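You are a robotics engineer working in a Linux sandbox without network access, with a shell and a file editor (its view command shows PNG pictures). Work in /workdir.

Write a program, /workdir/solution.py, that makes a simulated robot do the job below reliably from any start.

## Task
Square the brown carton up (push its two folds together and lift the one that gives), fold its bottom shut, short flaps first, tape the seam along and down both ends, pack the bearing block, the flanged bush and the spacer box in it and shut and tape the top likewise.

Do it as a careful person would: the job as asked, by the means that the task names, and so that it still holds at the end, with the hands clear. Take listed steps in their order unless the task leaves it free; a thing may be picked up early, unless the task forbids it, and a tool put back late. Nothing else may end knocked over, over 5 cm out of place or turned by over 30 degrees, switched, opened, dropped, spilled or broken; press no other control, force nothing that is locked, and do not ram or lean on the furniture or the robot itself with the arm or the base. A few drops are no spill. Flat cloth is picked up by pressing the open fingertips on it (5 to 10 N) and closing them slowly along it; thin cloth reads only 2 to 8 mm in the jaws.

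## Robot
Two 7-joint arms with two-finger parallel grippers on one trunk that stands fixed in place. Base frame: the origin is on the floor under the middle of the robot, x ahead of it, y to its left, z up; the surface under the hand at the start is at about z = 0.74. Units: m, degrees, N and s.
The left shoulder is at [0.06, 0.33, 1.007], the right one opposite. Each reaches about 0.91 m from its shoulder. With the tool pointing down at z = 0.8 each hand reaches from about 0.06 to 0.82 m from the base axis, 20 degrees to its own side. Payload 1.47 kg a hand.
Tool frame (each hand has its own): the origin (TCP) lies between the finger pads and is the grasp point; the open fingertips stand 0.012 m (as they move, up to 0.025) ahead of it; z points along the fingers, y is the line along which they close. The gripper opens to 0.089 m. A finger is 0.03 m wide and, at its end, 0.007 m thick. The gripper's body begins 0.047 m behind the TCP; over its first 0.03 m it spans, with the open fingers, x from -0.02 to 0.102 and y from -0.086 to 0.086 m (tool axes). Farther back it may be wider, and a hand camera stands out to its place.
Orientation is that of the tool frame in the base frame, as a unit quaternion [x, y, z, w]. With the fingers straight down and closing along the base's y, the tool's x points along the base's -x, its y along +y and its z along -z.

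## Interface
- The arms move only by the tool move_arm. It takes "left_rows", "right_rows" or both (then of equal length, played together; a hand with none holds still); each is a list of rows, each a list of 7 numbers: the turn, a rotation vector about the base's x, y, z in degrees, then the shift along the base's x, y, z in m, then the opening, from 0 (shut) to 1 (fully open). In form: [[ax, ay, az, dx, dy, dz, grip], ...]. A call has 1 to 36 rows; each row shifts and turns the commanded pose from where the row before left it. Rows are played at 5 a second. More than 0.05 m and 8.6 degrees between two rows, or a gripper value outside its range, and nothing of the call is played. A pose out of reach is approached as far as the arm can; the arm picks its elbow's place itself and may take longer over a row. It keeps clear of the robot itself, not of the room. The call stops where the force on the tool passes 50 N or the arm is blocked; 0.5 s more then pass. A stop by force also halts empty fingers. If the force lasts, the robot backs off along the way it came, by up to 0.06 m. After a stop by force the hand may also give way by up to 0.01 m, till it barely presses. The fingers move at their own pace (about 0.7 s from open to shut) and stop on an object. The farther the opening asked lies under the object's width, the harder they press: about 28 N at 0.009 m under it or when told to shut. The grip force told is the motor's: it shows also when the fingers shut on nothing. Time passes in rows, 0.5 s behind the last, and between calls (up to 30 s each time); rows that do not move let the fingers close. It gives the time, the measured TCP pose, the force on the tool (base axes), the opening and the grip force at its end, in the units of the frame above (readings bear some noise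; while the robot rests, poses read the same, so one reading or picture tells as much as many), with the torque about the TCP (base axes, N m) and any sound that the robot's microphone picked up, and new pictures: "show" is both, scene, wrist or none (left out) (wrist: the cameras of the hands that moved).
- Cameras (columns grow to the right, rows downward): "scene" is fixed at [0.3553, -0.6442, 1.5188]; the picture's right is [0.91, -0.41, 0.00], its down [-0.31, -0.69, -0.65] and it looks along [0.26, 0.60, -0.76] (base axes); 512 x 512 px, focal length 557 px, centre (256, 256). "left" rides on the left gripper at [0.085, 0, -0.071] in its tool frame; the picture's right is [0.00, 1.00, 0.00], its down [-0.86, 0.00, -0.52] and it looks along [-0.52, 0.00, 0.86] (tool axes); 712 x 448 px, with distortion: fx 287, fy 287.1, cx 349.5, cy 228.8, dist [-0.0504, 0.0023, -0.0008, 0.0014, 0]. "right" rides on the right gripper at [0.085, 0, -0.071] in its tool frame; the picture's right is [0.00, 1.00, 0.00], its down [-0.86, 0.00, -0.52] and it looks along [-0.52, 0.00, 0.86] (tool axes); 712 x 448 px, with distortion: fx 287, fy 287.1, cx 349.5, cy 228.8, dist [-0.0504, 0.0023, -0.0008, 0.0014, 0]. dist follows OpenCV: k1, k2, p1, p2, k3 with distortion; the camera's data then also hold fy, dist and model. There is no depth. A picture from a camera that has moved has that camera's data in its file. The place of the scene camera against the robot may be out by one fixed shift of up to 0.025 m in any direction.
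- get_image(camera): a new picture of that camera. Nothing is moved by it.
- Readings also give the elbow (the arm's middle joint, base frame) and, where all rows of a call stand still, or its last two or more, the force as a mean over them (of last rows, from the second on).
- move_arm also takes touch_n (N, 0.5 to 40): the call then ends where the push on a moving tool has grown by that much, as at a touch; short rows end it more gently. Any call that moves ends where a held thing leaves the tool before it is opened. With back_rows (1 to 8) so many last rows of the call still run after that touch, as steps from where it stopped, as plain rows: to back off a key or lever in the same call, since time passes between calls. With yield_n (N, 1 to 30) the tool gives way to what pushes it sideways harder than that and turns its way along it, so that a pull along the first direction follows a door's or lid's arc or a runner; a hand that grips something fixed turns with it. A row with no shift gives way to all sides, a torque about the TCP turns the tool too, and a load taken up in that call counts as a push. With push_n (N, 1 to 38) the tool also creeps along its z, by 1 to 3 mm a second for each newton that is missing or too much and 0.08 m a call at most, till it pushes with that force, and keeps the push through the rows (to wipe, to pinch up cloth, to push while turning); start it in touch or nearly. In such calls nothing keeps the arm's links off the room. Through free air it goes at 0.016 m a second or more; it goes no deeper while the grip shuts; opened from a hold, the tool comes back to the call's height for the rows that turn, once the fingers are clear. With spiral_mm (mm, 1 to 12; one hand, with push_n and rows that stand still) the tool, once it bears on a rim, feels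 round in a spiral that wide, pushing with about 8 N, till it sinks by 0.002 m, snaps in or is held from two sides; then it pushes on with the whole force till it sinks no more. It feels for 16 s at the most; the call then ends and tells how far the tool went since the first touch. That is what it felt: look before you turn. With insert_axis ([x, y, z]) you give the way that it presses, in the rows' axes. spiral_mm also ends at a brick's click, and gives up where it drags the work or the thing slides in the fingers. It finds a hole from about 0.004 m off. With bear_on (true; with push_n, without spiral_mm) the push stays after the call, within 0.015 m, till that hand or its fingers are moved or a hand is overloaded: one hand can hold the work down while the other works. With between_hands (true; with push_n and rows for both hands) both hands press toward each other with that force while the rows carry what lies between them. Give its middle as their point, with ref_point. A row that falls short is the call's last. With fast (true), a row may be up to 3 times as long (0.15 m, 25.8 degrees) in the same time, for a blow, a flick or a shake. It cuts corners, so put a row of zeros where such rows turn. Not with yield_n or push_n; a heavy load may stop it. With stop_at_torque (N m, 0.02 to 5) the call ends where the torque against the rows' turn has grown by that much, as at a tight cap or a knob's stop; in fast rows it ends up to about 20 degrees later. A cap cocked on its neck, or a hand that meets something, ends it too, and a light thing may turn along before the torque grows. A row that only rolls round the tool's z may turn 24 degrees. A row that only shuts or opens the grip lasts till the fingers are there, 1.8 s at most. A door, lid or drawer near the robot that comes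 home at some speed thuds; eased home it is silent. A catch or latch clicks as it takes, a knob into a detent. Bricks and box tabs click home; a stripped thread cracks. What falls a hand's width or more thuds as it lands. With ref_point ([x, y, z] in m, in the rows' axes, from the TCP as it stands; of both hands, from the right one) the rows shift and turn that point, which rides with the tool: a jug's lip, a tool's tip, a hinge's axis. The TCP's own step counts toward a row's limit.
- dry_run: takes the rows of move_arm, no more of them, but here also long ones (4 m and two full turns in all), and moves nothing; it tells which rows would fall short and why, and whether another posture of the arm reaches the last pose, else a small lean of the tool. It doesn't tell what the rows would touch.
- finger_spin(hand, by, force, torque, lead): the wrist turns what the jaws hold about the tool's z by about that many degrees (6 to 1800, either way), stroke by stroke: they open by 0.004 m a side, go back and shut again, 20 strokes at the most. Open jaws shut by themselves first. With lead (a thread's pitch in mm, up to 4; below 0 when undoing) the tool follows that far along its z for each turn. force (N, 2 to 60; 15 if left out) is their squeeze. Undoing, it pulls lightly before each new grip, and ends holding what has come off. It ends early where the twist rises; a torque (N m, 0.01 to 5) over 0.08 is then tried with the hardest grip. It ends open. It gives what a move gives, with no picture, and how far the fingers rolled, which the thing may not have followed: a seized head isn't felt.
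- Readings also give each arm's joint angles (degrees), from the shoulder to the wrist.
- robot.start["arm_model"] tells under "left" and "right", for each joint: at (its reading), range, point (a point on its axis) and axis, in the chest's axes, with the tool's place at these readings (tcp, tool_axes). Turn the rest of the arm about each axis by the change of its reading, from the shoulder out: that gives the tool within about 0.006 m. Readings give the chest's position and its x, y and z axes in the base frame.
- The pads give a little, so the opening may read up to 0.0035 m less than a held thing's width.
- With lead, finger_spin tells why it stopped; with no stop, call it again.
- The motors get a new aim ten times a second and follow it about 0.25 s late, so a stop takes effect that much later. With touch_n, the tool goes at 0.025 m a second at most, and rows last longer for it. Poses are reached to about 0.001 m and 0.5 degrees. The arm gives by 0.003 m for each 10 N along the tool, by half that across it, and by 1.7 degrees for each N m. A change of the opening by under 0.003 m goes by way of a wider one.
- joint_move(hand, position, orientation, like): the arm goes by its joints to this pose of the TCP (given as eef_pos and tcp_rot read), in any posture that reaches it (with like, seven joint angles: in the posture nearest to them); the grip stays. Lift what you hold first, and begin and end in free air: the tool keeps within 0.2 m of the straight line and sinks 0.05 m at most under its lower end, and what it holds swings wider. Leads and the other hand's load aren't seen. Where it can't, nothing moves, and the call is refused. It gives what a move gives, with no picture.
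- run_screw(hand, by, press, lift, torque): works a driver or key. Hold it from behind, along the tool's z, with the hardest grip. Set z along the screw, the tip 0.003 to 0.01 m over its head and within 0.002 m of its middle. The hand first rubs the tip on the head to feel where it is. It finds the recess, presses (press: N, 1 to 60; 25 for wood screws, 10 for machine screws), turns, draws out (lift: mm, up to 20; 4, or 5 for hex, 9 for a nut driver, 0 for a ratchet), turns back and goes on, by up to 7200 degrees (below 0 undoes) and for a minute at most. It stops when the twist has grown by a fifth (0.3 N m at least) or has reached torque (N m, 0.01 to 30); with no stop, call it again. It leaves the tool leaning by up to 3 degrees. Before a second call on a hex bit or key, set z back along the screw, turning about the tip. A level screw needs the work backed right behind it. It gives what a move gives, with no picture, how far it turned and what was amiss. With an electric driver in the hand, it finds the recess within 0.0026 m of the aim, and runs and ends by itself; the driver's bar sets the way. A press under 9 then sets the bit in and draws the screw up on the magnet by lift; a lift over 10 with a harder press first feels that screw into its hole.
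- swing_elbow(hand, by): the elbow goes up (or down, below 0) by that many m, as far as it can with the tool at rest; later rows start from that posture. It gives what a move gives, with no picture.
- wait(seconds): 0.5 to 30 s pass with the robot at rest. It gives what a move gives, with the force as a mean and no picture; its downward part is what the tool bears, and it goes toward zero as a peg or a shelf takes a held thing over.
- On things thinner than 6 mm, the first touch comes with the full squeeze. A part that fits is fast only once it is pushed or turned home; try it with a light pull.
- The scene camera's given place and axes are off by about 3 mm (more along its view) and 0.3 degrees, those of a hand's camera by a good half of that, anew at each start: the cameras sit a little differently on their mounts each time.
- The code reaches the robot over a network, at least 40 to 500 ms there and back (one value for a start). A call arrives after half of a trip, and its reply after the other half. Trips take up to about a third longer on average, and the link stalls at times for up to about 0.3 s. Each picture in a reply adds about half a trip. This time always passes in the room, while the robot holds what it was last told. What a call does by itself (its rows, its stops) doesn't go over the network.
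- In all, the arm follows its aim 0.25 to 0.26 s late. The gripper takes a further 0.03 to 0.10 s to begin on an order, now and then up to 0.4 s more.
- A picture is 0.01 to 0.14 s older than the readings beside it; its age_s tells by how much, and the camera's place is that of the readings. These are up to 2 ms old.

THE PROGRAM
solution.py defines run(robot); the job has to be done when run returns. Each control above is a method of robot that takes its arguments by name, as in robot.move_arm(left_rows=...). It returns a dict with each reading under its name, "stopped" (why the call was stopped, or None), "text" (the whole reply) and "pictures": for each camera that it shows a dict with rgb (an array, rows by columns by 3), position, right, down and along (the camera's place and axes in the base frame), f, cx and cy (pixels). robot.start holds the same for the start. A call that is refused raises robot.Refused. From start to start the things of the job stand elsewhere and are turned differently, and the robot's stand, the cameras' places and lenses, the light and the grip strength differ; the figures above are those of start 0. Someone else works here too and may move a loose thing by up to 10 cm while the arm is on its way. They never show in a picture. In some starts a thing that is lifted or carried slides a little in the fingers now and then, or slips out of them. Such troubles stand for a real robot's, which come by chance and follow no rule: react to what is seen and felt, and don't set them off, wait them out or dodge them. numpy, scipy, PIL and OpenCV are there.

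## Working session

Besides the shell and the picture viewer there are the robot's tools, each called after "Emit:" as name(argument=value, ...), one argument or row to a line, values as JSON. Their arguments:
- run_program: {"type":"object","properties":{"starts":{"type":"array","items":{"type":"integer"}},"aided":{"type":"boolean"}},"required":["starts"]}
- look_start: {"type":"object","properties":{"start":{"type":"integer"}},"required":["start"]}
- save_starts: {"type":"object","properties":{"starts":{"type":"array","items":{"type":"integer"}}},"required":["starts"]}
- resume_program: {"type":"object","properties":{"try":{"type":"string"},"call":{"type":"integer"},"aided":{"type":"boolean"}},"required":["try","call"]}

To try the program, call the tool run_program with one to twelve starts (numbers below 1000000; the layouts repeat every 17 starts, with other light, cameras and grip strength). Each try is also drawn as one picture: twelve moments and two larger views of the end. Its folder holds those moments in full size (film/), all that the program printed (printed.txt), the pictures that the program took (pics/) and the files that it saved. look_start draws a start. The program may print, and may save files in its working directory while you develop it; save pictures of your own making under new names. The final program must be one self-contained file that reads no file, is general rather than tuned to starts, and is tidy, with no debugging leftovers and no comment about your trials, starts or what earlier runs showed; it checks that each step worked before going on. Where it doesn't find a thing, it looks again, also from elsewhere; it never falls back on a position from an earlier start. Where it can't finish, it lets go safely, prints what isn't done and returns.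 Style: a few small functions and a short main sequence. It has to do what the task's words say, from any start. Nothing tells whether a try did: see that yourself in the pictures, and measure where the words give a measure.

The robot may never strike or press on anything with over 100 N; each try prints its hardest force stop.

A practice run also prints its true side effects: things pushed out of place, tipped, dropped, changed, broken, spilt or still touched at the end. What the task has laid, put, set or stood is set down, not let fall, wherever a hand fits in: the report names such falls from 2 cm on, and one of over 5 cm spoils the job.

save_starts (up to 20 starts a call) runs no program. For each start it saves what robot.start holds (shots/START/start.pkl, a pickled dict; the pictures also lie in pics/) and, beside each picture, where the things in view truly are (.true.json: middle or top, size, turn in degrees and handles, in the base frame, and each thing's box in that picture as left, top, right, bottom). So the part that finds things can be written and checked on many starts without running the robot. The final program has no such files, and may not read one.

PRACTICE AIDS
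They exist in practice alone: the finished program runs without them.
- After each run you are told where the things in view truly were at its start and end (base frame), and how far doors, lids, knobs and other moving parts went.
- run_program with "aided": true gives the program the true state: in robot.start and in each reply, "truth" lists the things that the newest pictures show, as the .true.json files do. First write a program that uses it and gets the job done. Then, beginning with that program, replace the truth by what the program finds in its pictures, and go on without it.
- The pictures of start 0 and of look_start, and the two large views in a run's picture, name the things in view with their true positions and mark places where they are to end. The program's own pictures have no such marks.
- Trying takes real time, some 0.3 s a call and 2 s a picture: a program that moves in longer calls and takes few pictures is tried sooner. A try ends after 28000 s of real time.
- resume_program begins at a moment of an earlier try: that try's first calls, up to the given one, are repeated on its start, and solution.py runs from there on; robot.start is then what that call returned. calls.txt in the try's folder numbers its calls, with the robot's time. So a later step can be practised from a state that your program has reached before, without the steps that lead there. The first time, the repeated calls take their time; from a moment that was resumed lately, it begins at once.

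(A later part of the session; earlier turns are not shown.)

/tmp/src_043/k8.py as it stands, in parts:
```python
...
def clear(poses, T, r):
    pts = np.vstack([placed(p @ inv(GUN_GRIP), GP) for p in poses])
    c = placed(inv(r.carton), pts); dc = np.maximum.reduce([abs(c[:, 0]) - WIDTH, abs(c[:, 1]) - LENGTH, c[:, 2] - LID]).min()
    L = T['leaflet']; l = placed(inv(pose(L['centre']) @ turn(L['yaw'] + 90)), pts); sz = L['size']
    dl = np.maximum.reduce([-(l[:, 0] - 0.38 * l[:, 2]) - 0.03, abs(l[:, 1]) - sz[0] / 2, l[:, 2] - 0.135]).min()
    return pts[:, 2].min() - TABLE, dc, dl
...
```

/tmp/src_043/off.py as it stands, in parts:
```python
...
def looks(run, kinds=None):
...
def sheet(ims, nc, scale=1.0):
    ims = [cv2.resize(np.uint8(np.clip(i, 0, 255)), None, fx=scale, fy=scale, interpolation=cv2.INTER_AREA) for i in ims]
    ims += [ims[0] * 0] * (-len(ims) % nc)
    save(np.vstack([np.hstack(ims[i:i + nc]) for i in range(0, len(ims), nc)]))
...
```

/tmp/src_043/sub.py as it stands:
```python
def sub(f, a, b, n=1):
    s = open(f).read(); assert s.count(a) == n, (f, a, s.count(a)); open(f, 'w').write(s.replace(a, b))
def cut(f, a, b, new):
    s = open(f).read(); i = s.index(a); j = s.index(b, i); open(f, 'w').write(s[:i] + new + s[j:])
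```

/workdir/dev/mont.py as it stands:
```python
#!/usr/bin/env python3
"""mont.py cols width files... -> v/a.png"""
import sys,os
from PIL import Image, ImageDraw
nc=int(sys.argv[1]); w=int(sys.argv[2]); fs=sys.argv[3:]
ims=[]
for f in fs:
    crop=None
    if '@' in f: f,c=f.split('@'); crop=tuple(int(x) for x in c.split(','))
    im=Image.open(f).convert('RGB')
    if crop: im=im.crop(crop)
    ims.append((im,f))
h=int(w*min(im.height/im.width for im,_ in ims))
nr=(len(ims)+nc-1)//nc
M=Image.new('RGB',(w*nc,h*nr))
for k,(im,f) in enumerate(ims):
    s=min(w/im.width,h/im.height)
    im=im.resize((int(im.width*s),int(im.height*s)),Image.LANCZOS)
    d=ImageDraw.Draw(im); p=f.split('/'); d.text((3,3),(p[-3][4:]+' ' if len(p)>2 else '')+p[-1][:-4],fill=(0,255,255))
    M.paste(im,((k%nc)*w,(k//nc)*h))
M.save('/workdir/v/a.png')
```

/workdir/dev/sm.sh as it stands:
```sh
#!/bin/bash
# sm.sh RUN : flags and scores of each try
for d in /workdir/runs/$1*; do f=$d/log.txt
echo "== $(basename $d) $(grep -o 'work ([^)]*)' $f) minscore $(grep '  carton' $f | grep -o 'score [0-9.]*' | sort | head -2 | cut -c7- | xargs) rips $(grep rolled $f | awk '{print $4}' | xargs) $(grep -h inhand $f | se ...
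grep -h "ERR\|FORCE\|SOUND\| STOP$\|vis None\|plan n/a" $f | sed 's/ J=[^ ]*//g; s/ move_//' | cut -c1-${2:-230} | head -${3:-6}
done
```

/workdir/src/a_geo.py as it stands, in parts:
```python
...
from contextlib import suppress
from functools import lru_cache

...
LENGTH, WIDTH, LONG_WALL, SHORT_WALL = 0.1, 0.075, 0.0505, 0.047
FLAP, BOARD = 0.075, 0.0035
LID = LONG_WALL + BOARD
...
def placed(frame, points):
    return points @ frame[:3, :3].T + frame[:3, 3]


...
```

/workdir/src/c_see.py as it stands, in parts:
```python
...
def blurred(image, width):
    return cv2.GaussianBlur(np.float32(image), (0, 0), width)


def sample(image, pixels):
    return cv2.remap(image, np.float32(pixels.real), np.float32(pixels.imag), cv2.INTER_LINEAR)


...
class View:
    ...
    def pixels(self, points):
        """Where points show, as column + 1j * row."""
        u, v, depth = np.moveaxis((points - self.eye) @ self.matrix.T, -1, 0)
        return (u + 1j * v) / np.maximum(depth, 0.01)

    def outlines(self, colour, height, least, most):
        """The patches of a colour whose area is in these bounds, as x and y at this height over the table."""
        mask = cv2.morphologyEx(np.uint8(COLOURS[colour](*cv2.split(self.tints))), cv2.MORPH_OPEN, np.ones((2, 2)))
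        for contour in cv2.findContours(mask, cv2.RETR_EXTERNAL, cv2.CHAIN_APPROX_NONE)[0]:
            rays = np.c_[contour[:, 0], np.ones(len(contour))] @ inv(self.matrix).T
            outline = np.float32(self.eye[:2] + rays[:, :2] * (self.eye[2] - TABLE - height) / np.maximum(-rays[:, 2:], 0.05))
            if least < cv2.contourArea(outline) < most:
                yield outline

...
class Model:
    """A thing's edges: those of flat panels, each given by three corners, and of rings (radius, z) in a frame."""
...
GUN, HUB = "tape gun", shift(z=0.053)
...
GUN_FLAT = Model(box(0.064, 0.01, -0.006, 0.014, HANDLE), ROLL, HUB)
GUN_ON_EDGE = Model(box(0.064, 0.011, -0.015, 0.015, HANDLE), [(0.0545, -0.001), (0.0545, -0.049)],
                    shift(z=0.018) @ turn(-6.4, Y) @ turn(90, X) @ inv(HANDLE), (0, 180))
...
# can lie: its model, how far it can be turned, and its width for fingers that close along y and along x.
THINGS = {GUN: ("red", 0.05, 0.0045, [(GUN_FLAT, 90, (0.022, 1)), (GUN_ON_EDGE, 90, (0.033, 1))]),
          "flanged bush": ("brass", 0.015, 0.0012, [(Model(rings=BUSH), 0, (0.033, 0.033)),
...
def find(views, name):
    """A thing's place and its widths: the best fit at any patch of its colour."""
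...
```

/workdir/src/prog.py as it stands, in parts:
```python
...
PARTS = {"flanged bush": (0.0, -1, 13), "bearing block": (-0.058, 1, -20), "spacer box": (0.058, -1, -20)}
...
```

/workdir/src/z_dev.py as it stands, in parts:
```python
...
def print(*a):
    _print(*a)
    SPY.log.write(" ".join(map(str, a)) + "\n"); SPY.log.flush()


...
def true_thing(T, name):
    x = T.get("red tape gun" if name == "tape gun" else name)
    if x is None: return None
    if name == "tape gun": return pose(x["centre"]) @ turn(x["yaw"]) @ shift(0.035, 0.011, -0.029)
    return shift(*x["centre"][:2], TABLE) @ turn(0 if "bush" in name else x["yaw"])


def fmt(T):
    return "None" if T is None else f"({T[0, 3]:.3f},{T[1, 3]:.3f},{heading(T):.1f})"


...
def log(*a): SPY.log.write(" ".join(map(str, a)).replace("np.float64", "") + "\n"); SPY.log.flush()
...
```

```bash
cd /workdir && cat > dev/slips.py <<'E'
import glob,re,sys
for d in sorted(glob.glob('/workdir/runs/*_start*')):
    n=int(d.split('/')[-1][:3])
    if n<int(sys.argv[1]): continue
    try: L=open(d+'/log.txt').read().split('\n')
    except: continue
    ev=[];cur=None;name=None;force=None
    for l in L:
        m=re.match(r'  see \d+ (\w+ \w+)',l)
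        if m: name=m[1].split()[1]
        m=re.match(r'(\d+) t=(\d+) \w+ (\S+)',l)
        if not m: continue
        t=int(m[2]); h='r' if name=='gun' else 'l'
        w=re.search(r'\|%s p=\[([^\]]*)\][^|]*w=([\d.]+)/([\d.]+)'%h,l)
        if not w: continue
        if cur is None and 'pick' in m[3] and float(w[3])>15 and float(w[2])>15: cur=(name,t); force=w[3]
        elif cur and 'held thing left' in l and float(w[2])<15:
            ev.append(f'{cur[0]}!{t-cur[1]}@{w[1].split(",")[2]}'); cur=None
        elif cur and float(w[3])<5: ev.append(f'{cur[0]}:{t-cur[1]}'); cur=None
    if any('!' in e for e in ev) or len(sys.argv)>2: print(d.split('/')[-1],force,' '.join(ev))
E
python3 dev/slips.py 36; awk '/^S15/,/^S16/' runs/047_start38/log.txt | grep -v "see_carton\|get_i\|wait\|swivel\|take:209\|locate\|let_go" | sed 's/J=\[[^]]*\]//g' | cut -c1-190 | head -40
```

```text
040_start15 27.6 box!2@0.814 box:9 bush:9 block:10 gun:105 bush:23 block:23 box:22 gun:101
040_start3 27.2 bush:9 box:9 block:9 gun!2@0.923 gun:100 bush:21 block:22 box:22
040_start4 27.4 bush:7 block:8 box!2@0.813 box:9 gun:97 gun:99
042_start20 19.6 bush:8 box:9 block:10 gun:100 bush:23 block!5@0.992
042_start22 23.4 bush:8 box!2@0.818 box:10 block:9 gun:95 bush:21 block:22
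042_start26 27.9 block:10 bush:9 box!2@0.813 box:3 box:8 gun!2@0.948
043_start12 25.0 box:9 bush!2@0.81 bush!2@0.813 bush:9 block:11 gun:96 bush:22 block:22 box:22 gun:95
043_start13 27.7 box:9 block:12 bush!2@0.816 bush:11 gun:99 bush:24 block:27 box:21 gun:98
043_start23 23.1 box:10 block:9 bush:12 gun!7@0.988 gun:94 bush:23 block:25 box:24 gun:96
043_start26 27.9 block:8 bush:8 box:9 gun:91 bush:23 block:26 box:23 gun:111 gun!4@0.908 gun:112 gun:145 gun:125
043_start32 21.6 box:12 bush:10 block:11 gun!4@0.826 gun:110 bush:23 block:26 box:24 gun:124
046_start26 27.8 gun:5 gun!6@1.052 gun:95
047_start26 27.9 block:8 bush:8 box!3@0.815 box:10 gun:95 bush!2@0.822 bush:21 block:25 box:24 gun:90
047_start32 21.9 box:11 bush:10 block:10 gun:114 bush!2@0.823 bush!2@0.82 bush!8@0.989 bush:10 bush!3@0.825
047_start34 24.8 block:9 box:8 bush:12 gun:92 bush:23 block:8 block:24 box:28 box!5@0.991 box:9 box:19 gun:89
047_start38 28.9 bush:9 block:9 box!2@0.815 box:10 gun:100 bush:22 block:39 block!3@0.826 block:26 box:22 gun:98
S15 pack the bearing block call 290 t=622
291 t=630 move_ pack:869/pick:505 |l p=[0.619,0.354,0.887] e=[-1,-2,1],0 F=[0.2,-0.4,0.3] w=88.8/0.0 
  see 293 bearing block true (0.620,0.362,90.0) vis (0.620,0.361,-89.8) (0.04, 0.07) [-1.0,0.4,0.2] [0.66, 0.26]
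295 t=635 move_ pick:508/take:210 |l p=[0.621,0.355,0.777] e=[1,-2,1],0 F=[0.4,0.8,-0.3] w=65.9/0.0 
296 t=637 move_ pick:508/take:211 |l p=[0.62,0.355,0.777] e=[0,-2,1],0 F=[0.1,-0.0,0.0] w=40.2/28.0 
297 t=644 move_ pack:873 |l p=[0.619,0.357,0.937] e=[0,0,0],0 F=[0.0,-1.0,-2.9] w=40.2/27.6 
298 t=648 move_ pack:873 |l p=[0.564,-0.057,0.994] e=[0,-1,2],0 F=[0.5,0.8,-0.8] w=40.2/27.8 
299 t=651 move_ pack:874 |l p=[0.565,-0.057,0.951] e=[0,0,0],0 F=[-0.2,0.2,0.3] w=40.2/27.8  STOP row 2 (left hand): the force on the tool changed by as much
301 t=653 move_ pack:874 |r p=[0.515,-0.21,1.108] e=[0,0,0],0 F=[-0.1,0.0,0.2] w=88.6/0.0 
TROUBLE 301 pack the bearing block Trouble('something is in the way') ['pack:874', 'need:36']
  carton 319 (0, 0, 0, 0): score 0.36 off plan [0.0,0.0,0.2] err [1.9,-3.0,-0.3] ((-0.0017), (0.0)) walls 89 89 91 bot 90 90 90 90 top -0 0 0 0
320 t=692 move_ pack:869/pick:505 |l p=[0.62,0.356,0.888] e=[0,0,2],0 F=[0.2,0.6,0.7] w=88.7/0.0 
  see 322 bearing block true (0.619,0.364,90.0) vis (0.618,0.364,-90.2) (0.04, 0.07) [-0.4,0.7,-0.2] [0.65, 0.26]
324 t=698 move_ pick:508/take:210 |l p=[0.616,0.359,0.777] e=[-2,0,1],0 F=[-0.1,-0.3,-0.6] w=65.7/0.0 
325 t=699 move_ pick:508/take:211 |l p=[0.617,0.359,0.779] e=[-2,0,3],0 F=[-0.0,0.3,1.5] w=40.2/27.9 
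326 t=702 move_ pack:873 |l p=[0.618,0.36,0.826] e=[0,0,0],0 F=[0.4,0.2,0.3] w=0.2/15.7  STOP row 14 (left hand): the held thing left the tool; the comma STOP
TROUBLE 327 pack the bearing block Trouble('a thing slipped out of the fingers') ['pack:873', 'go:193']
  carton 337 (0, 0, 0, 0): score 0.36 off plan [0.0,0.0,-0.2] err [1.9,-3.0,-0.5] ((-0.0017), (0.0)) walls 89 89 91 bot 90 90 90 90 top -0 0 0 0
338 t=723 move_ pack:869/pick:505 |l p=[0.619,0.358,0.888] e=[1,0,1],0 F=[0.2,0.0,-0.2] w=88.9/0.1 
  see 340 bearing block true (0.627,0.357,111.0) vis (0.626,0.356,-70.0) (0.04, 0.07) [-0.1,1.4,-1.0] [0.61, 0.31]
342 t=729 move_ pick:508/take:210 |l p=[0.626,0.352,0.776] e=[-1,1,0],0 F=[0.6,-0.5,-0.6] w=66.0/0.1 
343 t=730 move_ pick:508/take:211 |l p=[0.627,0.352,0.777] e=[-1,1,0],0 F=[0.3,0.2,-0.0] w=39.9/27.8 
344 t=737 move_ pack:873 |l p=[0.627,0.35,0.988] e=[0,-2,2],0 F=[-0.8,-0.4,-1.0] w=39.9/27.9 
345 t=741 move_ pack:873 |l p=[0.564,-0.056,0.994] e=[0,0,2],0 F=[-0.7,-0.8,-1.8] w=39.9/28.4 
346 t=748 move_ pack:874 |l p=[0.564,-0.056,0.823] e=[0,0,1],0 F=[0.3,0.3,-1.7] w=39.9/27.9 
347 t=749 move_ pack:875/set_down:221 |l p=[0.564,-0.056,0.823] e=[0,0,1],0 F=[0.3,0.0,-1.9] w=39.9/28.2 
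348 t=752 move_ pack:875/set_down:222 |l p=[0.564,-0.058,0.784] e=[0,0,0],0 F=[0.1,0.4,-0.4] w=39.9/28.1  STOP row 12 (left hand): the force on the tool changed by as muc
350 t=754 move_ pack:875/set_down:222 |r p=[0.515,-0.21,1.108] e=[0,0,0],0 F=[0.4,1.2,-0.5] w=88.6/0.1 
351 t=756 move_ pack:875/set_down:225 |l p=[0.564,-0.058,0.784] e=[-1,0,0],0 F=[-0.3,-0.1,-0.3] w=49.7/0.2 
352 t=757 move_ pack:877 |l p=[0.565,-0.053,0.982] e=[1,3,0],0 F=[-0.3,0.7,0.2] w=49.7/0.1 
353 t=758 move_ pack:878 |l p=[0.565,-0.053,0.982] e=[1,3,0],0 F=[0.2,-0.3,0.1] w=49.7/0.0 
  see 354 bearing block true (0.565,-0.062,-90.0) vis (0.566,-0.066,-90.2) (0.04, 0.07) [3.6,1.1,-0.2] [0.59, 0.26]
  carton 360 (0, 0, 0, 0): score 0.36 off plan [1.0,0.0,0.1] err [1.8,-3.0,-0.7] ((-0.0017), (0.0)) walls 89 89 91 bot 90 90 90 90 top -0 0 0 0
S16 pack the spacer box call 360 t=766
```

```bash
cd /workdir && awk '/^S2 /,/^S3/' runs/047_start50/log.txt | grep -v "see_carton\|get_i\|wait\|let_go" | cut -c1-210; dev/sm.sh 047 170 6 | head -80
```

```text
S2 bring the carton to the work place call 44 t=82
  carton 50 flat: score 0.41 off plan [70.0,-146.0,0.1] err [0.0,-1.0,0.1] 0 walls 2 2 178 bot 0 -0 0 0 top 0 -0 0 0
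51 t=96 move_ drag_flat:567 |r p=[0.63,-0.231,0.772] e=[0,0,0],0 F=[0.3,0.6,-0.3] w=88.7/0.1 J=[6,35,4,102,-4,43,12]
52 t=98 move_ drag_flat:568 |r p=[0.631,-0.231,0.764] e=[0,0,4],0 F=[-1.9,0.3,5.1] w=88.7/0.4 J=[6,36,4,102,-4,42,12]
53 t=103 move_ drag_flat:569 |r p=[0.562,-0.087,0.764] e=[2,-2,4],1 F=[0.4,-2.8,6.5] w=89.5/0.2 J=[21,33,5,107,-5,40,30]
54 t=104 move_ drag_flat:570 |r p=[0.56,-0.086,0.809] e=[0,-1,-1],0 F=[0.5,0.2,-0.8] w=88.8/0.0 J=[20,28,6,107,-4,46,29]
  carton 60 flat: score 0.43 off plan [21.1,-22.7,-5.1] err [1.2,-0.6,-0.1] 0 walls 2 2 178 bot 0 -0 0 0 top 0 -0 0 0
TROUBLE 60 bring the carton to the work place Trouble('the carton did not follow the hand') ['drag_flat:571', 'check_placed:496']
  carton 70 flat: score 0.44 off plan [0.0,0.0,-0.2] err [1.2,-0.6,-0.2] 0 walls 2 2 178 bot 0 -0 0 0 top 0 -0 0 0
  carton 76 flat: score 0.43 off plan [21.0,-24.7,-5.1] err [1.2,-2.6,-0.1] 0 walls 2 2 178 bot 0 -0 0 0 top 0 -0 0 0
77 t=140 move_ drag_flat:567 |r p=[0.574,-0.108,0.774] e=[1,1,1],0 F=[0.3,0.3,0.4] w=88.8/0.0 J=[13,33,11,106,-9,42,35]
78 t=141 move_ drag_flat:568 |r p=[0.574,-0.109,0.764] e=[1,1,4],0 F=[-1.6,-1.0,6.6] w=89.1/0.3 J=[13,34,11,107,-10,40,35]
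79 t=144 move_ drag_flat:569 |r p=[0.563,-0.086,0.764] e=[3,-1,4],0 F=[0.5,-2.3,6.2] w=89.1/0.4 J=[15,34,12,107,-11,40,33]
80 t=145 move_ drag_flat:570 |r p=[0.561,-0.086,0.811] e=[1,-1,0],0 F=[1.0,0.3,-0.5] w=88.9/0.1 J=[14,28,13,107,-9,46,32]
  carton 86 flat: score 0.42 off plan [3.9,-5.0,-1.0] err [1.0,-4.0,0.0] 0 walls 2 2 178 bot 0 -0 0 0 top 0 -0 0 0
S3 square it up call 86 t=151
== 047_start14 work (0.560,0.000,0.0) minscore 0.3 0.32 rips 3 5 5 3 3 5 5 4 inhand [ 5.1 0. -11.7] 0.42 inhand [3. 0. 1.7] 0.36 LIM 1
146 t=314 take_gun:787/pick:505 |l p=[0.489,0.028,0.946] e=[3,-2,9],0 F=[-5.2,3.0,16.8] w=46.1/3.7 |r p=[0.634,-0.544,1.025] e=[8,55,144],20 F=[-0.5,-1.0,-1.2] w=88.7/0.1
149 t=317 take_gun:787/pick:505 |l p=[0.489,0.028,0.946] e=[3,-2,9],0 F=[-5.0,1.7,16.1] w=46.1/4.1 |r p=[0.626,-0.594,0.888] e=[0,6,7],1 F=[-0.6,0.5,0.0] w=88.7/0.0 ERR E
154 t=322 take_gun:787/pick:510 |l p=[0.489,0.028,0.946] e=[3,-2,9],0 F=[-5.3,2.5,17.7] w=46.1/3.7 |r p=[0.626,-0.594,0.901] e=[-1,6,-113],1 F=[-0.2,-1.5,0.2] w=88.7/0.0 
160 t=333 pick:508/take:209 |l p=[0.489,0.028,0.946] e=[3,-3,9],1 F=[-4.2,1.2,17.0] w=45.7/3.5 |r p=[0.502,-0.52,0.821] e=[-4,-6,0],0 F=[-1.1,-0.9,0.3] w=47.7/0.1 ERR TEX
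239 t=511 carry:636 |l p=[0.566,0.189,0.942] e=[4,-4,-3],0 F=[-0.5,0.0,-1.2] w=22.5/0.1 |r p=[0.557,-0.194,0.947] e=[-4,-1,2],0 F=[0.2,0.3,0.5] w=21.4/0.0 ERR TEXT ["left
== 047_start26 work (0.560,0.039,0.0) minscore 0.31 0.32 rips 2 5 5 3 4 5 5 4 inhand [ 4.4 -0. -10.4] 0.43 inhand [ 2.5 -0. -0.3] 0.4 LIM 1
38 t=64 make_room:557/park:548 |l p=[0.579,0.497,0.815] e=[0,0,0],0 F=[-1.1,1.4,-0.3] w=0.0/23.3 STOP row 11 (left hand): the held thing left the tool; the comma STOP
282 t=587 pack:873 |l p=[0.498,0.395,0.822] e=[0,0,0],0 F=[-0.1,-0.3,0.0] w=0.0/23.1 STOP row 8 (left hand): the held thing left the tool; the comman STOP
  see 355 spacer box true (0.557,0.094,90.0) vis None None n/a []
== 047_start32 work (0.490,0.000,0.0) minscore 0.28 0.29 rips 3 5 5 3 inhand [ 2.7 -0. -3.5] 0.35 LIM 1
283 t=635 pack:873 |l p=[0.447,0.361,0.823] e=[0,0,0],0 F=[-0.3,-0.1,-0.3] w=0.0/17.6 STOP row 9 (left hand): the held thing left the tool; the comman STOP
301 t=665 pack:873 |l p=[0.445,0.36,0.82] e=[0,0,0],0 F=[0.6,-0.1,-0.6] w=0.2/17.8 STOP row 7 (left hand): the held thing left the tool; the comman STOP
319 t=700 pack:873 |l p=[0.487,0.02,0.989] e=[0,0,0],0 F=[-0.1,-0.5,-0.6] w=0.0/16.1 heard thud STOP row 33 (left hand): the held thing left the tool; the comma SOUND STO
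387 t=822 pack:873 |l p=[0.448,0.359,0.825] e=[0,0,0],0 F=[0.3,0.1,0.0] w=0.1/18.2 STOP row 10 (left hand): the held thing left the tool; the comma STOP
== 047_start34 work (0.560,0.000,0.0) minscore 0.3 0.31 rips 2 5 5 3 3 5 5 4 inhand [-0.3 0. 0.5] 0.34 inhand [ 0.9 0. -0. ] 0.35 LIM 1
  see 292 bearing block true (0.646,0.292,-49.0) vis None None n/a [0.35, 0.28]
400 t=788 pack:873 |l p=[0.562,0.057,0.991] e=[0,0,0],0 F=[-0.2,0.7,0.0] w=0.3/18.2 heard thud STOP row 21 (left hand): the held thing left the tool; the comma SOUND STOP
  see 414 spacer box true (0.546,0.147,-90.0) vis None None n/a []
  see 480 spacer box true (0.564,0.064,-91.0) vis None None n/a []
== 047_start35 work (0.594,0.000,0.0) minscore 0.31 0.31 rips 3 5 5 3 3 5 5 4 inhand [ 4.9 0. -5.3] 0.38 inhand [ 6.3 -0. -3.1] 0.37 LIM 0
  see 276 flanged bush true (0.593,0.001,0.0) vis None None n/a [0.21, 0.11]
  see 321 spacer box true (0.594,0.057,-90.0) vis None None n/a []
== 047_start36 work (0.560,0.000,0.0) minscore 0.27 0.28 rips 3 5 5 3 3 5 5 4 inhand [1.8 0. 1.2] 0.38 inhand [ 1.3 0. -0.4] 0.34 LIM 1
  see 299 bearing block true (0.561,-0.053,89.0) vis None None n/a []
  see 322 spacer box true (0.563,0.056,-91.0) vis None None n/a []
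== 047_start37 work (0.560,0.000,0.0) minscore 0.25 0.28 rips 3 5 5 3 3 5 5 4 inhand [ 2. -0. 0.2] 0.37 inhand [ 2.1 -0. 2.9] 0.39 LIM 0
  see 317 spacer box true (0.560,0.059,91.0) vis None None n/a []
== 047_start38 work (0.560,0.000,0.0) minscore 0.29 0.29 rips 3 5 5 3 3 5 5 4 inhand [2.6 0. 5. ] 0.35 inhand [ 1.6 -0. 4.7] 0.38 LIM 1
38 t=66 make_room:557/park:548 |l p=[0.633,0.264,0.815] e=[0,0,0],0 F=[0.5,3.2,0.3] w=0.4/22.8 STOP row 8 (left hand): the held thing left the tool; the comman STOP
  see 284 flanged bush true (0.564,-0.002,0.0) vis None None n/a [0.11, 0.11]
326 t=702 pack:873 |l p=[0.618,0.36,0.826] e=[0,0,0],0 F=[0.4,0.2,0.3] w=0.2/15.7 STOP row 14 (left hand): the held thing left the tool; the comma STOP
== 047_start41 work (0.560,0.042,0.0) minscore 0.32 0.33 rips 2 5 5 3 3 5 5 4 inhand [ 0.8 0. -4.8] 0.38 inhand [ 0.4 0. -3. ] 0.33 LIM 0
  see 319 spacer box true (0.558,0.103,90.0) vis None None n/a [0.16, 0.1]
== 047_start42 work (0.560,0.000,0.0) minscore 0.31 0.31 rips 2 5 5 3 4 5 5 4 inhand [ 9.6 0. -4.1] 0.39 inhand [ 4.5 -0. -3. ] 0.4 LIM 0
  see 322 spacer box true (0.558,0.059,-90.0) vis None None n/a []
== 047_start45 work (0.560,0.039,0.0) minscore 0.32 0.33 rips 3 5 5 3 4 4 5 4 inhand [ 2.2 0. -0.3] 0.38 inhand [ 2.6 -0. -0. ] 0.39 LIM 0
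  see 5 flanged bush true (0.503,0.289,0.0) vis None None n/a []
  see 7 flanged bush true (0.503,0.289,0.0) vis None None n/a []
  see 320 spacer box true (0.568,0.105,-90.0) vis None None n/a []
== 047_start50 work (0.560,0.000,0.0) minscore 0.3 0.3 rips 3 6 5 3 3 5 5 4 inhand [ 6.5 0. -11.7] 0.44 inhand [ 4.7 -0. -7.8] 0.44 LIM 0
  see 344 spacer box true (0.562,0.057,89.0) vis None None n/a []
```

```bash
cd /workdir/src && cat off.py; grep -h "true (0.5[0-9]*,-\?0.[01]" ../runs/047*/log.txt | grep -c "vis None"; grep -h "true (0.5[0-9]*,-\?0.[01]" ../runs/047*/log.txt | wc -l
```

```text
"""offline helpers"""
import sys, glob, pickle, json, re, numpy as np, cv2, importlib, subprocess
from PIL import Image
src = ''.join(open(f'/workdir/src/{f}.py').read() for f in ('a_geo', 'b_arms', 'c_see', 'd_job'))
exec(src)
dev = open('/workdir/src/z_dev.py').read()
exec(dev[dev.index('def true_carton'):dev.index('_find, _find_carton')])
np.set_printoptions(precision=3, suppress=True, linewidth=200)
def load(f):
    p = json.load(open(f[:-4] + '.json')); p['rgb'] = np.array(Image.open(f).convert('RGB')); p['file'] = f; return p
def looks(run, kinds=None):
    d = glob.glob(f'/workdir/runs/{run}*')[0]
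    calls = [int(l.split()[0]) for l in open(d + '/log.txt') if re.match(r'\d+ t=\d+ get_i', l)]
    files = sorted(glob.glob(d + '/pics/*.png'), key=lambda f: int(f.split('/')[-1].split('_')[0]))
    fs = dict(zip(calls[::-1], files[::-1]))
    first = sorted(x for x in glob.glob('/workdir/runs/*_' + d.split('_')[-1]) if glob.glob(x + '/pics/005_left.png') and glob.glob(x + '/log.txt'))[0]
    brown = {h: brown_of(load(glob.glob(f'{first}/pics/00[56]_{h}.png')[0])) for h in SIDE}
    for L in pickle.load(open(d + '/looks.pkl', 'rb')):
        if kinds and L['kind'] not in kinds: continue
        ns = L.get('ns') or list(range(L['n'] - L['k'] + 1, L['n'] + 1))
        if any(n not in fs for n in ns): continue
        ps = [load(fs[n]) for n in ns]
        yield dict(L, run=d.split('/')[-1], raw=ps, pics=[View(p, brown[p['file'][:-4].split('_')[-1]]) for p in ps], brown=[brown[p['file'][:-4].split('_')[-1]] for p in ps])
def save(im, f='/workdir/v/a.png'): Image.fromarray(np.uint8(np.clip(im, 0, 255))).save(f)
def sheet(ims, nc, scale=1.0):
    ims = [cv2.resize(np.uint8(np.clip(i, 0, 255)), None, fx=scale, fy=scale, interpolation=cv2.INTER_AREA) for i in ims]
    ims += [ims[0] * 0] * (-len(ims) % nc)
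    save(np.vstack([np.hstack(ims[i:i + nc]) for i in range(0, len(ims), nc)]))
def rgb_of(L, k):
    t = L['pics'][k].tints + L['brown'][k]
    return np.ascontiguousarray(np.clip(np.exp(np.dstack([t[..., 0] + t[..., 1], t[..., 0], t[..., 0] + t[..., 2]])) - 8, 0, 255).astype(np.uint8))
def norm_look(L):
    sh, g, t = L['shape'], L['guess'], L['true']
    if 'across' in sh: sh, g, t = sh.split()[0], g @ turn(90), t @ turn(90)
    if sh == 'open' and g[2, 3] > 0.85: sh = 'locked'
    if sh == 'on end' and L['run'] < '036': g, t = g @ turn(90), t @ turn(90)
    return dict(open=OPEN, locked=BRACED, folded=FOLDED, shut=TAPED, **{'half shut': HALF_SHUT}).get(sh, sh), g, t
13
56
```

```bash
cd /workdir/src && cat > t14.py <<'E'
from off import *
ims=[]
for run in ['047_start35','047_start36','047_start38']:
    Ls=list(looks(run))
    for i,L in enumerate(Ls):
        if L['kind'] in PARTS:
            t=true_thing(L['truth'],L['kind'])
            if t is not None and L['truth'][L['kind']]['centre'][2]>0.758 and L['kind']!='bearing block':
                ims.append(L['raw'][0]['rgb'])
                if L['kind']=='spacer box': ims.append(Ls[i+1]['raw'][1]['rgb'])
                v=L['pics'][0]; c=np.array(L['truth'][L['kind']]['centre'])+[0.014,0,0.015]
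                print(run,L['kind'],L['got'] is not None, sample(blurred(v.tints,1),v.pixels(c[None,None])))
sheet(ims,3,0.7)
E
python3 t14.py
```

```text
047_start35 flanged bush False [[[ 0.561 -0.162  0.25 ]]]
047_start35 spacer box False [[[-0.595 -0.08   0.098]]]
047_start36 flanged bush True [[[-0.592  0.028 -0.294]]]
047_start36 spacer box False [[[-0.626 -0.033  0.026]]]
047_start38 flanged bush False [[[ 0.508 -0.181  0.294]]]
047_start38 spacer box True [[[-0.623 -0.089  0.106]]]
```

View /workdir/v/a.png

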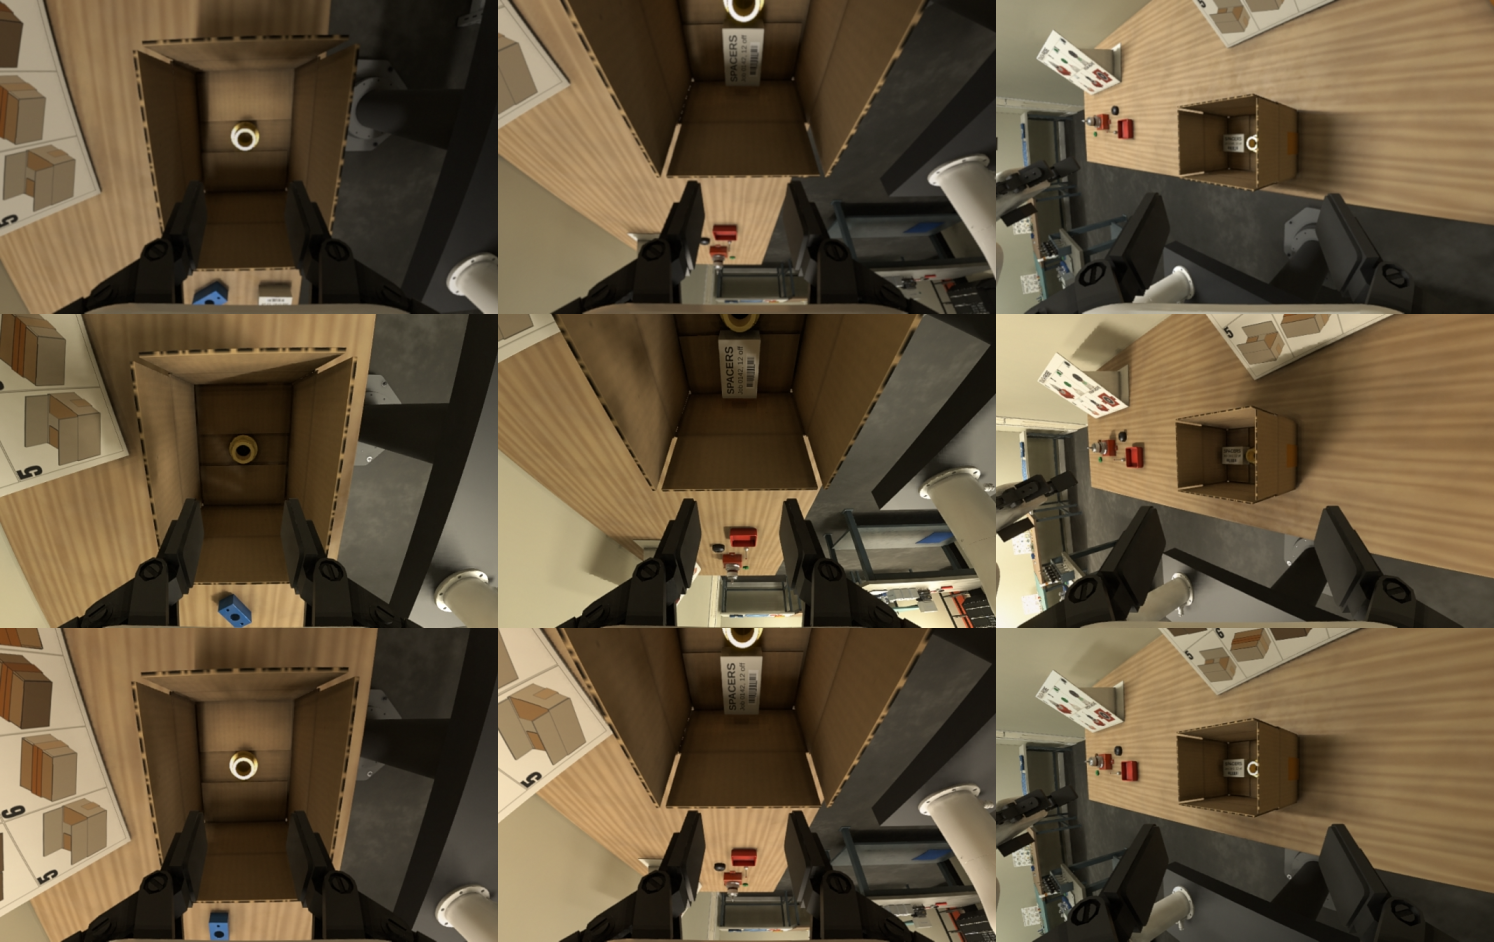

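```bash
cd /workdir && awk '/^S14/,0' runs/042_start20/log.txt | grep "see \|TROUBLE\|GAVE\|thud" | sed 's/J=\[[^]]*\]//g' | cut -c1-200 | head -20; awk '/^S8/,/^S9/' runs/047_start14/log.txt | sed 's/|l p=[^|]*|/|/' | sed -n 2,28p | cut -c1-250
```

```text
  see 281 bearing block true (0.541,0.479,69.0) vis (0.538,0.479,68.7) (0.04, 0.07) [-0.8,2.7,-0.3] [0.66, 0.13]
285 t=602 move_ pack:804 |l p=[0.556,0.071,0.992] e=[0,0,0],0 F=[-1.4,-2.4,-0.8] w=0.0/16.1  heard thud STOP row 24 (left hand): the held thing left the tool; the comma SOUND STOP
TROUBLE 286 pack the bearing block Trouble('a thing slipped out of the fingers') ['pack:804', 'go:189']
  see 299 bearing block true (0.552,0.183,90.0) vis (0.550,0.185,-89.8) (0.04, 0.07) [1.9,2.1,0.2] [0.59, 0.34]
  see 302 bearing block true (0.552,0.183,90.0) vis None None n/a []
  see 305 bearing block true (0.552,0.183,90.0) vis (0.551,0.186,91.3) (0.04, 0.07) [3.1,0.7,1.3] [0.56, 0.28]
  see 308 bearing block true (0.552,0.183,90.0) vis None None n/a []
  see 311 bearing block true (0.552,0.183,90.0) vis (0.551,0.186,91.3) (0.04, 0.07) [2.9,0.8,1.3] [0.56, 0.28]
  see 314 bearing block true (0.552,0.183,90.0) vis None None n/a []
  see 317 bearing block true (0.552,0.183,90.0) vis (0.551,0.186,90.9) (0.04, 0.07) [3.4,0.5,0.9] [0.56, 0.29]
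  see 320 bearing block true (0.552,0.183,90.0) vis None None n/a []
  see 323 bearing block true (0.552,0.183,90.0) vis (0.551,0.186,-88.4) (0.04, 0.07) [3.0,0.7,1.6] [0.55, 0.28]
  see 326 bearing block true (0.552,0.183,90.0) vis None None n/a []
  see 329 bearing block true (0.552,0.183,90.0) vis (0.552,0.186,90.9) (0.04, 0.07) [3.2,0.5,0.9] [0.55, 0.29]
TROUBLE 329 pack the bearing block Trouble('the bearing block could not be gripped') ['pack:801', 'pick:492']
  see 342 bearing block true (0.552,0.183,90.0) vis None None n/a []
  see 345 bearing block true (0.552,0.183,90.0) vis (0.551,0.186,-89.1) (0.04, 0.07) [3.3,0.8,0.9] [0.56, 0.29]
  see 348 bearing block true (0.552,0.183,90.0) vis None None n/a []
  see 351 bearing block true (0.552,0.183,90.0) vis (0.551,0.187,90.5) (0.04, 0.07) [3.6,0.6,0.5] [0.55, 0.29]
  see 354 bearing block true (0.552,0.183,90.0) vis None None n/a []
141 t=298 joint tape:820 |r p=[0.707,-0.063,1.145] e=[0,0,0],0 F=[-0.7,0.3,-1.2] w=88.7/0.0 J=[7,25,8,70,37,61,115]
142 t=303 move_ tape:821 |l p=[0.493,0.027,0.998] e=[1,-2,0],0 F=[0.0,0.2,-0.2] w=88.9/0.1 J=[-44,-32,75,129,43,36,164]
143 t=305 move_ tape:822 |l p=[0.494,0.026,0.944] e=[3,-2,6],0 F=[1.3,-0.5,8.4] w=91.2/3.3 J=[-52,-31,87,132,50,27,159]
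144 t=306 move_ tape:823 |l p=[0.489,0.029,0.946] e=[3,-2,5],0 F=[-1.2,1.0,9.0] w=61.2/6.6 J=[-49,-31,84,133,50,28,160]
145 t=307 move_ tape:824/bear_down:802 |l p=[0.489,0.028,0.946] e=[2,-2,9],1 F=[-5.4,2.8,16.7] w=46.1/3.7 J=[-49,-31,85,133,50,27,159]
146 t=314 move_ take_gun:787/pick:505 |r p=[0.634,-0.544,1.025] e=[8,55,144],20 F=[-0.5,-1.0,-1.2] w=88.7/0.1 J=[-40,62,18,22,26,116,-88] ERR ERR TEXT ['right hand out of reach, approached as far as the arm can: row 24 (row 24: the arm is stretched; 
147 t=315 wait take_gun:787/pick:505 |l p=[0.489,0.028,0.946] e=[0,0,0],0 F=[-5.1,2.0,16.9] w=46.1/3.4 J=[-49,-31,85,133,50,27,159]
148 t=316 move_ take_gun:787/pick:505 |l p=[0.489,0.028,0.946] e=[3,-2,9],0 F=[-5.0,1.7,17.0] w=46.1/3.6 J=[-49,-31,85,133,50,27,159]
149 t=317 move_ take_gun:787/pick:505 |r p=[0.626,-0.594,0.888] e=[0,6,7],1 F=[-0.6,0.5,0.0] w=88.7/0.0 J=[-43,75,23,19,16,111,-116] ERR ERR TEXT ['right hand out of reach, approached as far as the arm can: row 4 (row 4: the arm is stretched; short b
150 t=318 wait take_gun:787/pick:505 |l p=[0.489,0.028,0.946] e=[0,0,0],0 F=[-5.0,2.2,16.9] w=46.1/3.2 J=[-49,-31,85,133,50,27,159]
151 t=319 move_ take_gun:787/pick:505 |l p=[0.489,0.028,0.946] e=[3,-2,9],0 F=[-4.8,1.9,17.0] w=46.1/3.5 J=[-49,-31,85,133,50,27,159]
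152 t=320 move_ pick:506/locate:463 |r p=[0.626,-0.593,0.889] e=[0,0,0],0 F=[-0.2,0.0,0.4] w=88.7/0.1 J=[-43,75,23,19,16,111,-116]
153 t=320 get_i pick:506/locate:463
  see 153 tape gun true (0.598,-0.505,-11.0) vis (0.599,-0.506,-11.1) (0.022, 1) [0.9,-1.0,-0.1] [0.51, 0.21, 0.14]
154 t=322 move_ take_gun:787/pick:510 |r p=[0.626,-0.594,0.901] e=[-1,6,-113],1 F=[-0.2,-1.5,0.2] w=88.7/0.0 J=[-43,74,24,20,16,111,-116] ERR ERR TEXT ['right hand out of reach, approached as far as the arm can: row 1 (row 1: the arm is stretched; sh
155 t=323 wait take_gun:787/pick:510 |l p=[0.489,0.028,0.946] e=[0,0,0],0 F=[-5.0,2.0,17.0] w=46.1/3.8 J=[-49,-31,85,133,50,27,159]
156 t=324 move_ take_gun:787/pick:510 |l p=[0.489,0.028,0.946] e=[3,-2,9],0 F=[-4.5,2.0,16.9] w=46.1/3.2 J=[-49,-31,85,133,50,27,159]
157 t=330 move_ take_gun:787/pick:505 |r p=[0.501,-0.518,0.881] e=[-2,-3,0],0 F=[-0.7,-0.2,0.0] w=88.7/0.0 J=[-31,0,13,139,128,7,-133]
158 t=331 move_ pick:506/locate:463 |r p=[0.502,-0.518,0.881] e=[-2,-3,0],0 F=[-0.1,0.0,0.4] w=88.7/0.1 J=[-31,0,13,139,128,6,-133]
159 t=331 get_i pick:506/locate:463
  see 159 tape gun true (0.598,-0.505,-11.0) vis (0.601,-0.505,-11.1) (0.022, 1) [2.4,-0.1,-0.1] [0.55, 0.2, 0.13]
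160 t=333 move_ pick:508/take:209 |r p=[0.502,-0.52,0.821] e=[-4,-6,0],0 F=[-1.1,-0.9,0.3] w=47.7/0.1 J=[-31,9,8,138,147,13,-157] ERR TEXT ["right joints allow a turn about the tool's z of: [360.0, -20.0]"]
161 t=336 move_ pick:508/take:210 |r p=[0.501,-0.517,0.773] e=[-4,-3,2],0 F=[0.2,-1.0,-0.1] w=47.7/0.1 J=[-27,17,3,137,154,20,-166]
162 t=338 move_ pick:508/take:211 |r p=[0.501,-0.517,0.773] e=[-4,-3,2],0 F=[0.1,0.9,-0.0] w=22.2/21.7 J=[-27,17,3,137,154,20,-166]
163 t=341 move_ tape:825/take_gun:796 |r p=[0.505,-0.519,0.989] e=[-1,-5,-2],0 F=[-0.4,0.5,-4.0] w=22.2/22.0 J=[-30,-17,11,147,62,9,-65]
164 t=346 move_ tape:826 |r p=[0.702,-0.069,1.144] e=[-5,-6,-2],1 F=[0.2,0.0,-4.6] w=22.2/21.8 J=[-20,30,47,74,14,55,124]
165 t=348 joint tape:828/begin:731 |r p=[0.708,-0.064,1.146] e=[0,0,0],0 F=[-0.2,-0.1,-4.0] w=22.2/22.1 J=[0,26,18,69,31,60,117]
```

```bash
cd /workdir && for d in runs/047*; do echo $d $(grep "see .* tape gun" $d/log.txt | head -1); done; grep "see .* tape gun" runs/047_start14/log.txt; ls runs/047_start14/pics | head -4; python3 dev/mont.py 1 712 runs/047_start14/pics/006_right.png
```

```text
runs/047_start14 see 5 tape gun true (0.598,-0.505,-11.0) vis (0.601,-0.507,88.7) (0.022, 1) [3.0,-2.0,-80.3] [0.4, 0.23, 0.21]
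runs/047_start26 see 5 tape gun true (0.598,-0.350,-3.0) vis (0.597,-0.351,-3.2) (0.022, 1) [-0.4,-1.4,-0.2] [0.55, 0.2, 0.16]
runs/047_start32 see 5 tape gun true (0.570,-0.427,32.0) vis (0.576,-0.431,32.0) (0.022, 1) [3.5,-6.2,0.0] [0.46, 0.23, 0.23]
runs/047_start34 see 5 tape gun true None vis (0.631,-0.547,32.4) (0.022, 1) n/a [0.55, 0.24, 0.19]
runs/047_start35 see 5 tape gun true None vis (0.822,-0.455,23.4) (0.022, 1) n/a [0.55, 0.26, 0.18]
runs/047_start36 see 5 tape gun true None vis (0.661,-0.524,28.7) (0.022, 1) n/a [0.56, 0.28, 0.26]
runs/047_start37 see 5 tape gun true None vis (0.756,-0.527,-7.7) (0.022, 1) n/a [0.52, 0.22, 0.19]
runs/047_start38 see 5 tape gun true (0.701,-0.490,-10.0) vis (0.706,-0.495,-10.3) (0.022, 1) [5.0,-4.4,-0.3] [0.52, 0.22, 0.22]
runs/047_start41 see 5 tape gun true (0.576,-0.351,31.0) vis (0.578,-0.348,30.5) (0.022, 1) [2.9,1.3,-0.5] [0.47, 0.23, 0.22]
runs/047_start42 see 5 tape gun true None vis (0.681,-0.573,-11.1) (0.022, 1) n/a [0.54, 0.24, 0.23]
runs/047_start45 see 5 tape gun true (0.657,-0.349,5.0) vis (0.660,-0.351,4.3) (0.022, 1) [2.9,-1.9,-0.7] [0.53, 0.21, 0.21]
runs/047_start50 see 5 tape gun true (0.667,-0.539,10.0) vis (0.669,-0.539,9.5) (0.022, 1) [2.8,-0.1,-0.5] [0.55, 0.24, 0.23]
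  see 5 tape gun true (0.598,-0.505,-11.0) vis (0.601,-0.507,88.7) (0.022, 1) [3.0,-2.0,-80.3] [0.4, 0.23, 0.21]
  see 153 tape gun true (0.598,-0.505,-11.0) vis (0.599,-0.506,-11.1) (0.022, 1) [0.9,-1.0,-0.1] [0.51, 0.21, 0.14]
  see 159 tape gun true (0.598,-0.505,-11.0) vis (0.601,-0.505,-11.1) (0.022, 1) [2.4,-0.1,-0.1] [0.55, 0.2, 0.13]
  see 211 tape gun true (0.599,-0.509,-9.0) vis (0.601,-0.509,-9.2) (0.022, 1) [2.0,0.2,-0.2] [0.55, 0.16, 0.15]
  see 392 tape gun true (0.599,-0.509,-9.0) vis (0.601,-0.508,-9.2) (0.022, 1) [1.9,0.5,-0.2] [0.54, 0.18, 0.14]
  see 443 tape gun true (0.601,-0.506,-9.0) vis (0.603,-0.506,-9.6) (0.022, 1) [2.1,-0.1,-0.6] [0.55, 0.19, 0.14]
000_left.json
000_left.png
000_right.json
000_right.png
```

View /workdir/v/a.png

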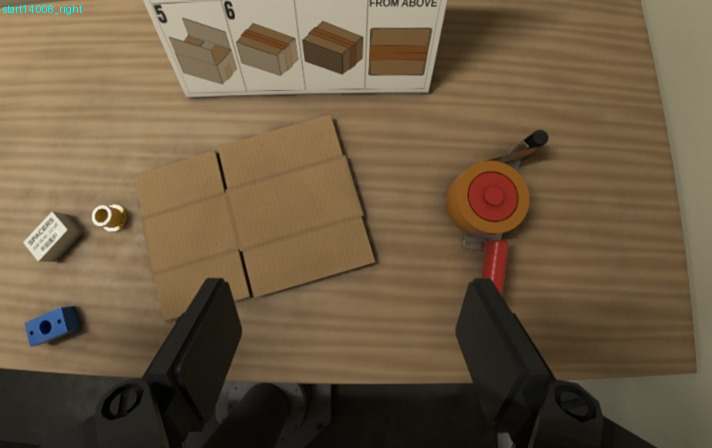

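```bash
cd /workdir/src && python3 - <<'E'
from sub import *
sub('c_see.py','[(GUN_FLAT, 90, (0.022, 1)), (GUN_ON_EDGE, 90, (0.033, 1))]','[(GUN_FLAT, 66, (0.022, 1)), (GUN_ON_EDGE, 66, (0.033, 1))]')
sub('c_see.py','''    def outlines(self, colour''','''    def into(self, carton):
        """What shows through the open carton's mouth, its tints relative to those of the shaded card."""
        mouth = self.pixels(placed(carton, np.c_[[1, 1, -1, -1], [1, -1, -1, 1], np.ones(4)] * [WIDTH, LENGTH, LID + FLAP]))
        inside = cv2.fillPoly(np.zeros(self.tints.shape[:2]), [np.int32(np.c_[mouth.real, mouth.imag])], 1) > 0
        view = copy(self)
        view.tints = np.zeros_like(self.tints)
        if inside.any():
            view.tints[inside] = self.tints[inside] - np.median(self.tints[inside], axis=0)
        return view

    def outlines(self, colour''')
sub('a_geo.py','from functools','from copy import copy\nfrom functools')
E
cat > t15.py <<'E'
from off import *
SC=[]
_fit=Model.fit
def fit(*a):
    r=_fit(*a); SC.append(round(float(r[0]),2)); return r
Model.fit=fit
for d in sorted(glob.glob('/workdir/runs/047*')):
    run=d.split('/')[-1]
    Ls=list(looks(run)); inside=[]; out=[]
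    for i,L in enumerate(Ls):
        if L['kind']=='carton' and L['got'] is not None: carton=L['got']
        if L['kind']==GUN and i==0: print(run, fmt(find(L['pics'],GUN)[0]),end=' ')
        if L['kind'] in PARTS and L['kind'] in L['truth'] and L['truth'][L['kind']]['centre'][2]>0.757:
            inside.append(L['kind'])
            for M in (L,Ls[i+1]):
                vs=[v.into(carton) for v in M['pics']]
                s=''
                for name in PARTS:
                    if name in inside[:-1]: continue
                    SC.clear(); f=find(vs,name); s+=f"{'+' if name in inside else '-'}{int(100*max(SC+[0]))}"
                out.append(s)
            out.append('|')
    print(' '.join(out))
E
python3 t15.py
```

```text
047_start14 (0.601,-0.507,-11.0) +0-0-0 +30-0-15 | +60-0 +48-21 | +41 +41 |
047_start26 (0.597,-0.351,-3.2) +50-0-0 +27-0-11 | +60-0 +47-27 | +44 +42 |
047_start32 (0.576,-0.431,32.0) 
047_start34 (0.631,-0.547,32.4) +0-0-0 +28-0-14 | +56-8 +48-12 | +33 +42 |
047_start35 (0.822,-0.455,23.4) +0-0-25 +28-0-0 | +60-34 +50-0 | +39 +41 |
047_start36 (0.661,-0.524,28.7) +47-0-42 +28-0-0 | +46-0 +44-0 | +40 +50 |
047_start37 (0.756,-0.527,-7.7) +51-0-0 +27-0-14 | +56-31 +46-18 | +44 +43 |
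047_start38 (0.706,-0.495,-10.3) +0-0-26 +30-0-14 | +59-0 +48-17 | +39 +43 |
047_start41 (0.578,-0.348,30.5) +0-0-0 +28-0-12 | +57-0 +45-19 | +45 +45 |
047_start42 (0.681,-0.573,-11.1) +51-0-0 +27-0-14 | +60-30 +50-13 | +44 +44 |
047_start45 (0.660,-0.351,4.3) +48-0-0 +30-0-9 | +56-0 +52-17 | +36 +45 |
047_start50 (0.669,-0.539,9.5) +0-0-0 +28-0-0 | +59-41 +47-19 | +37 +41 |
```

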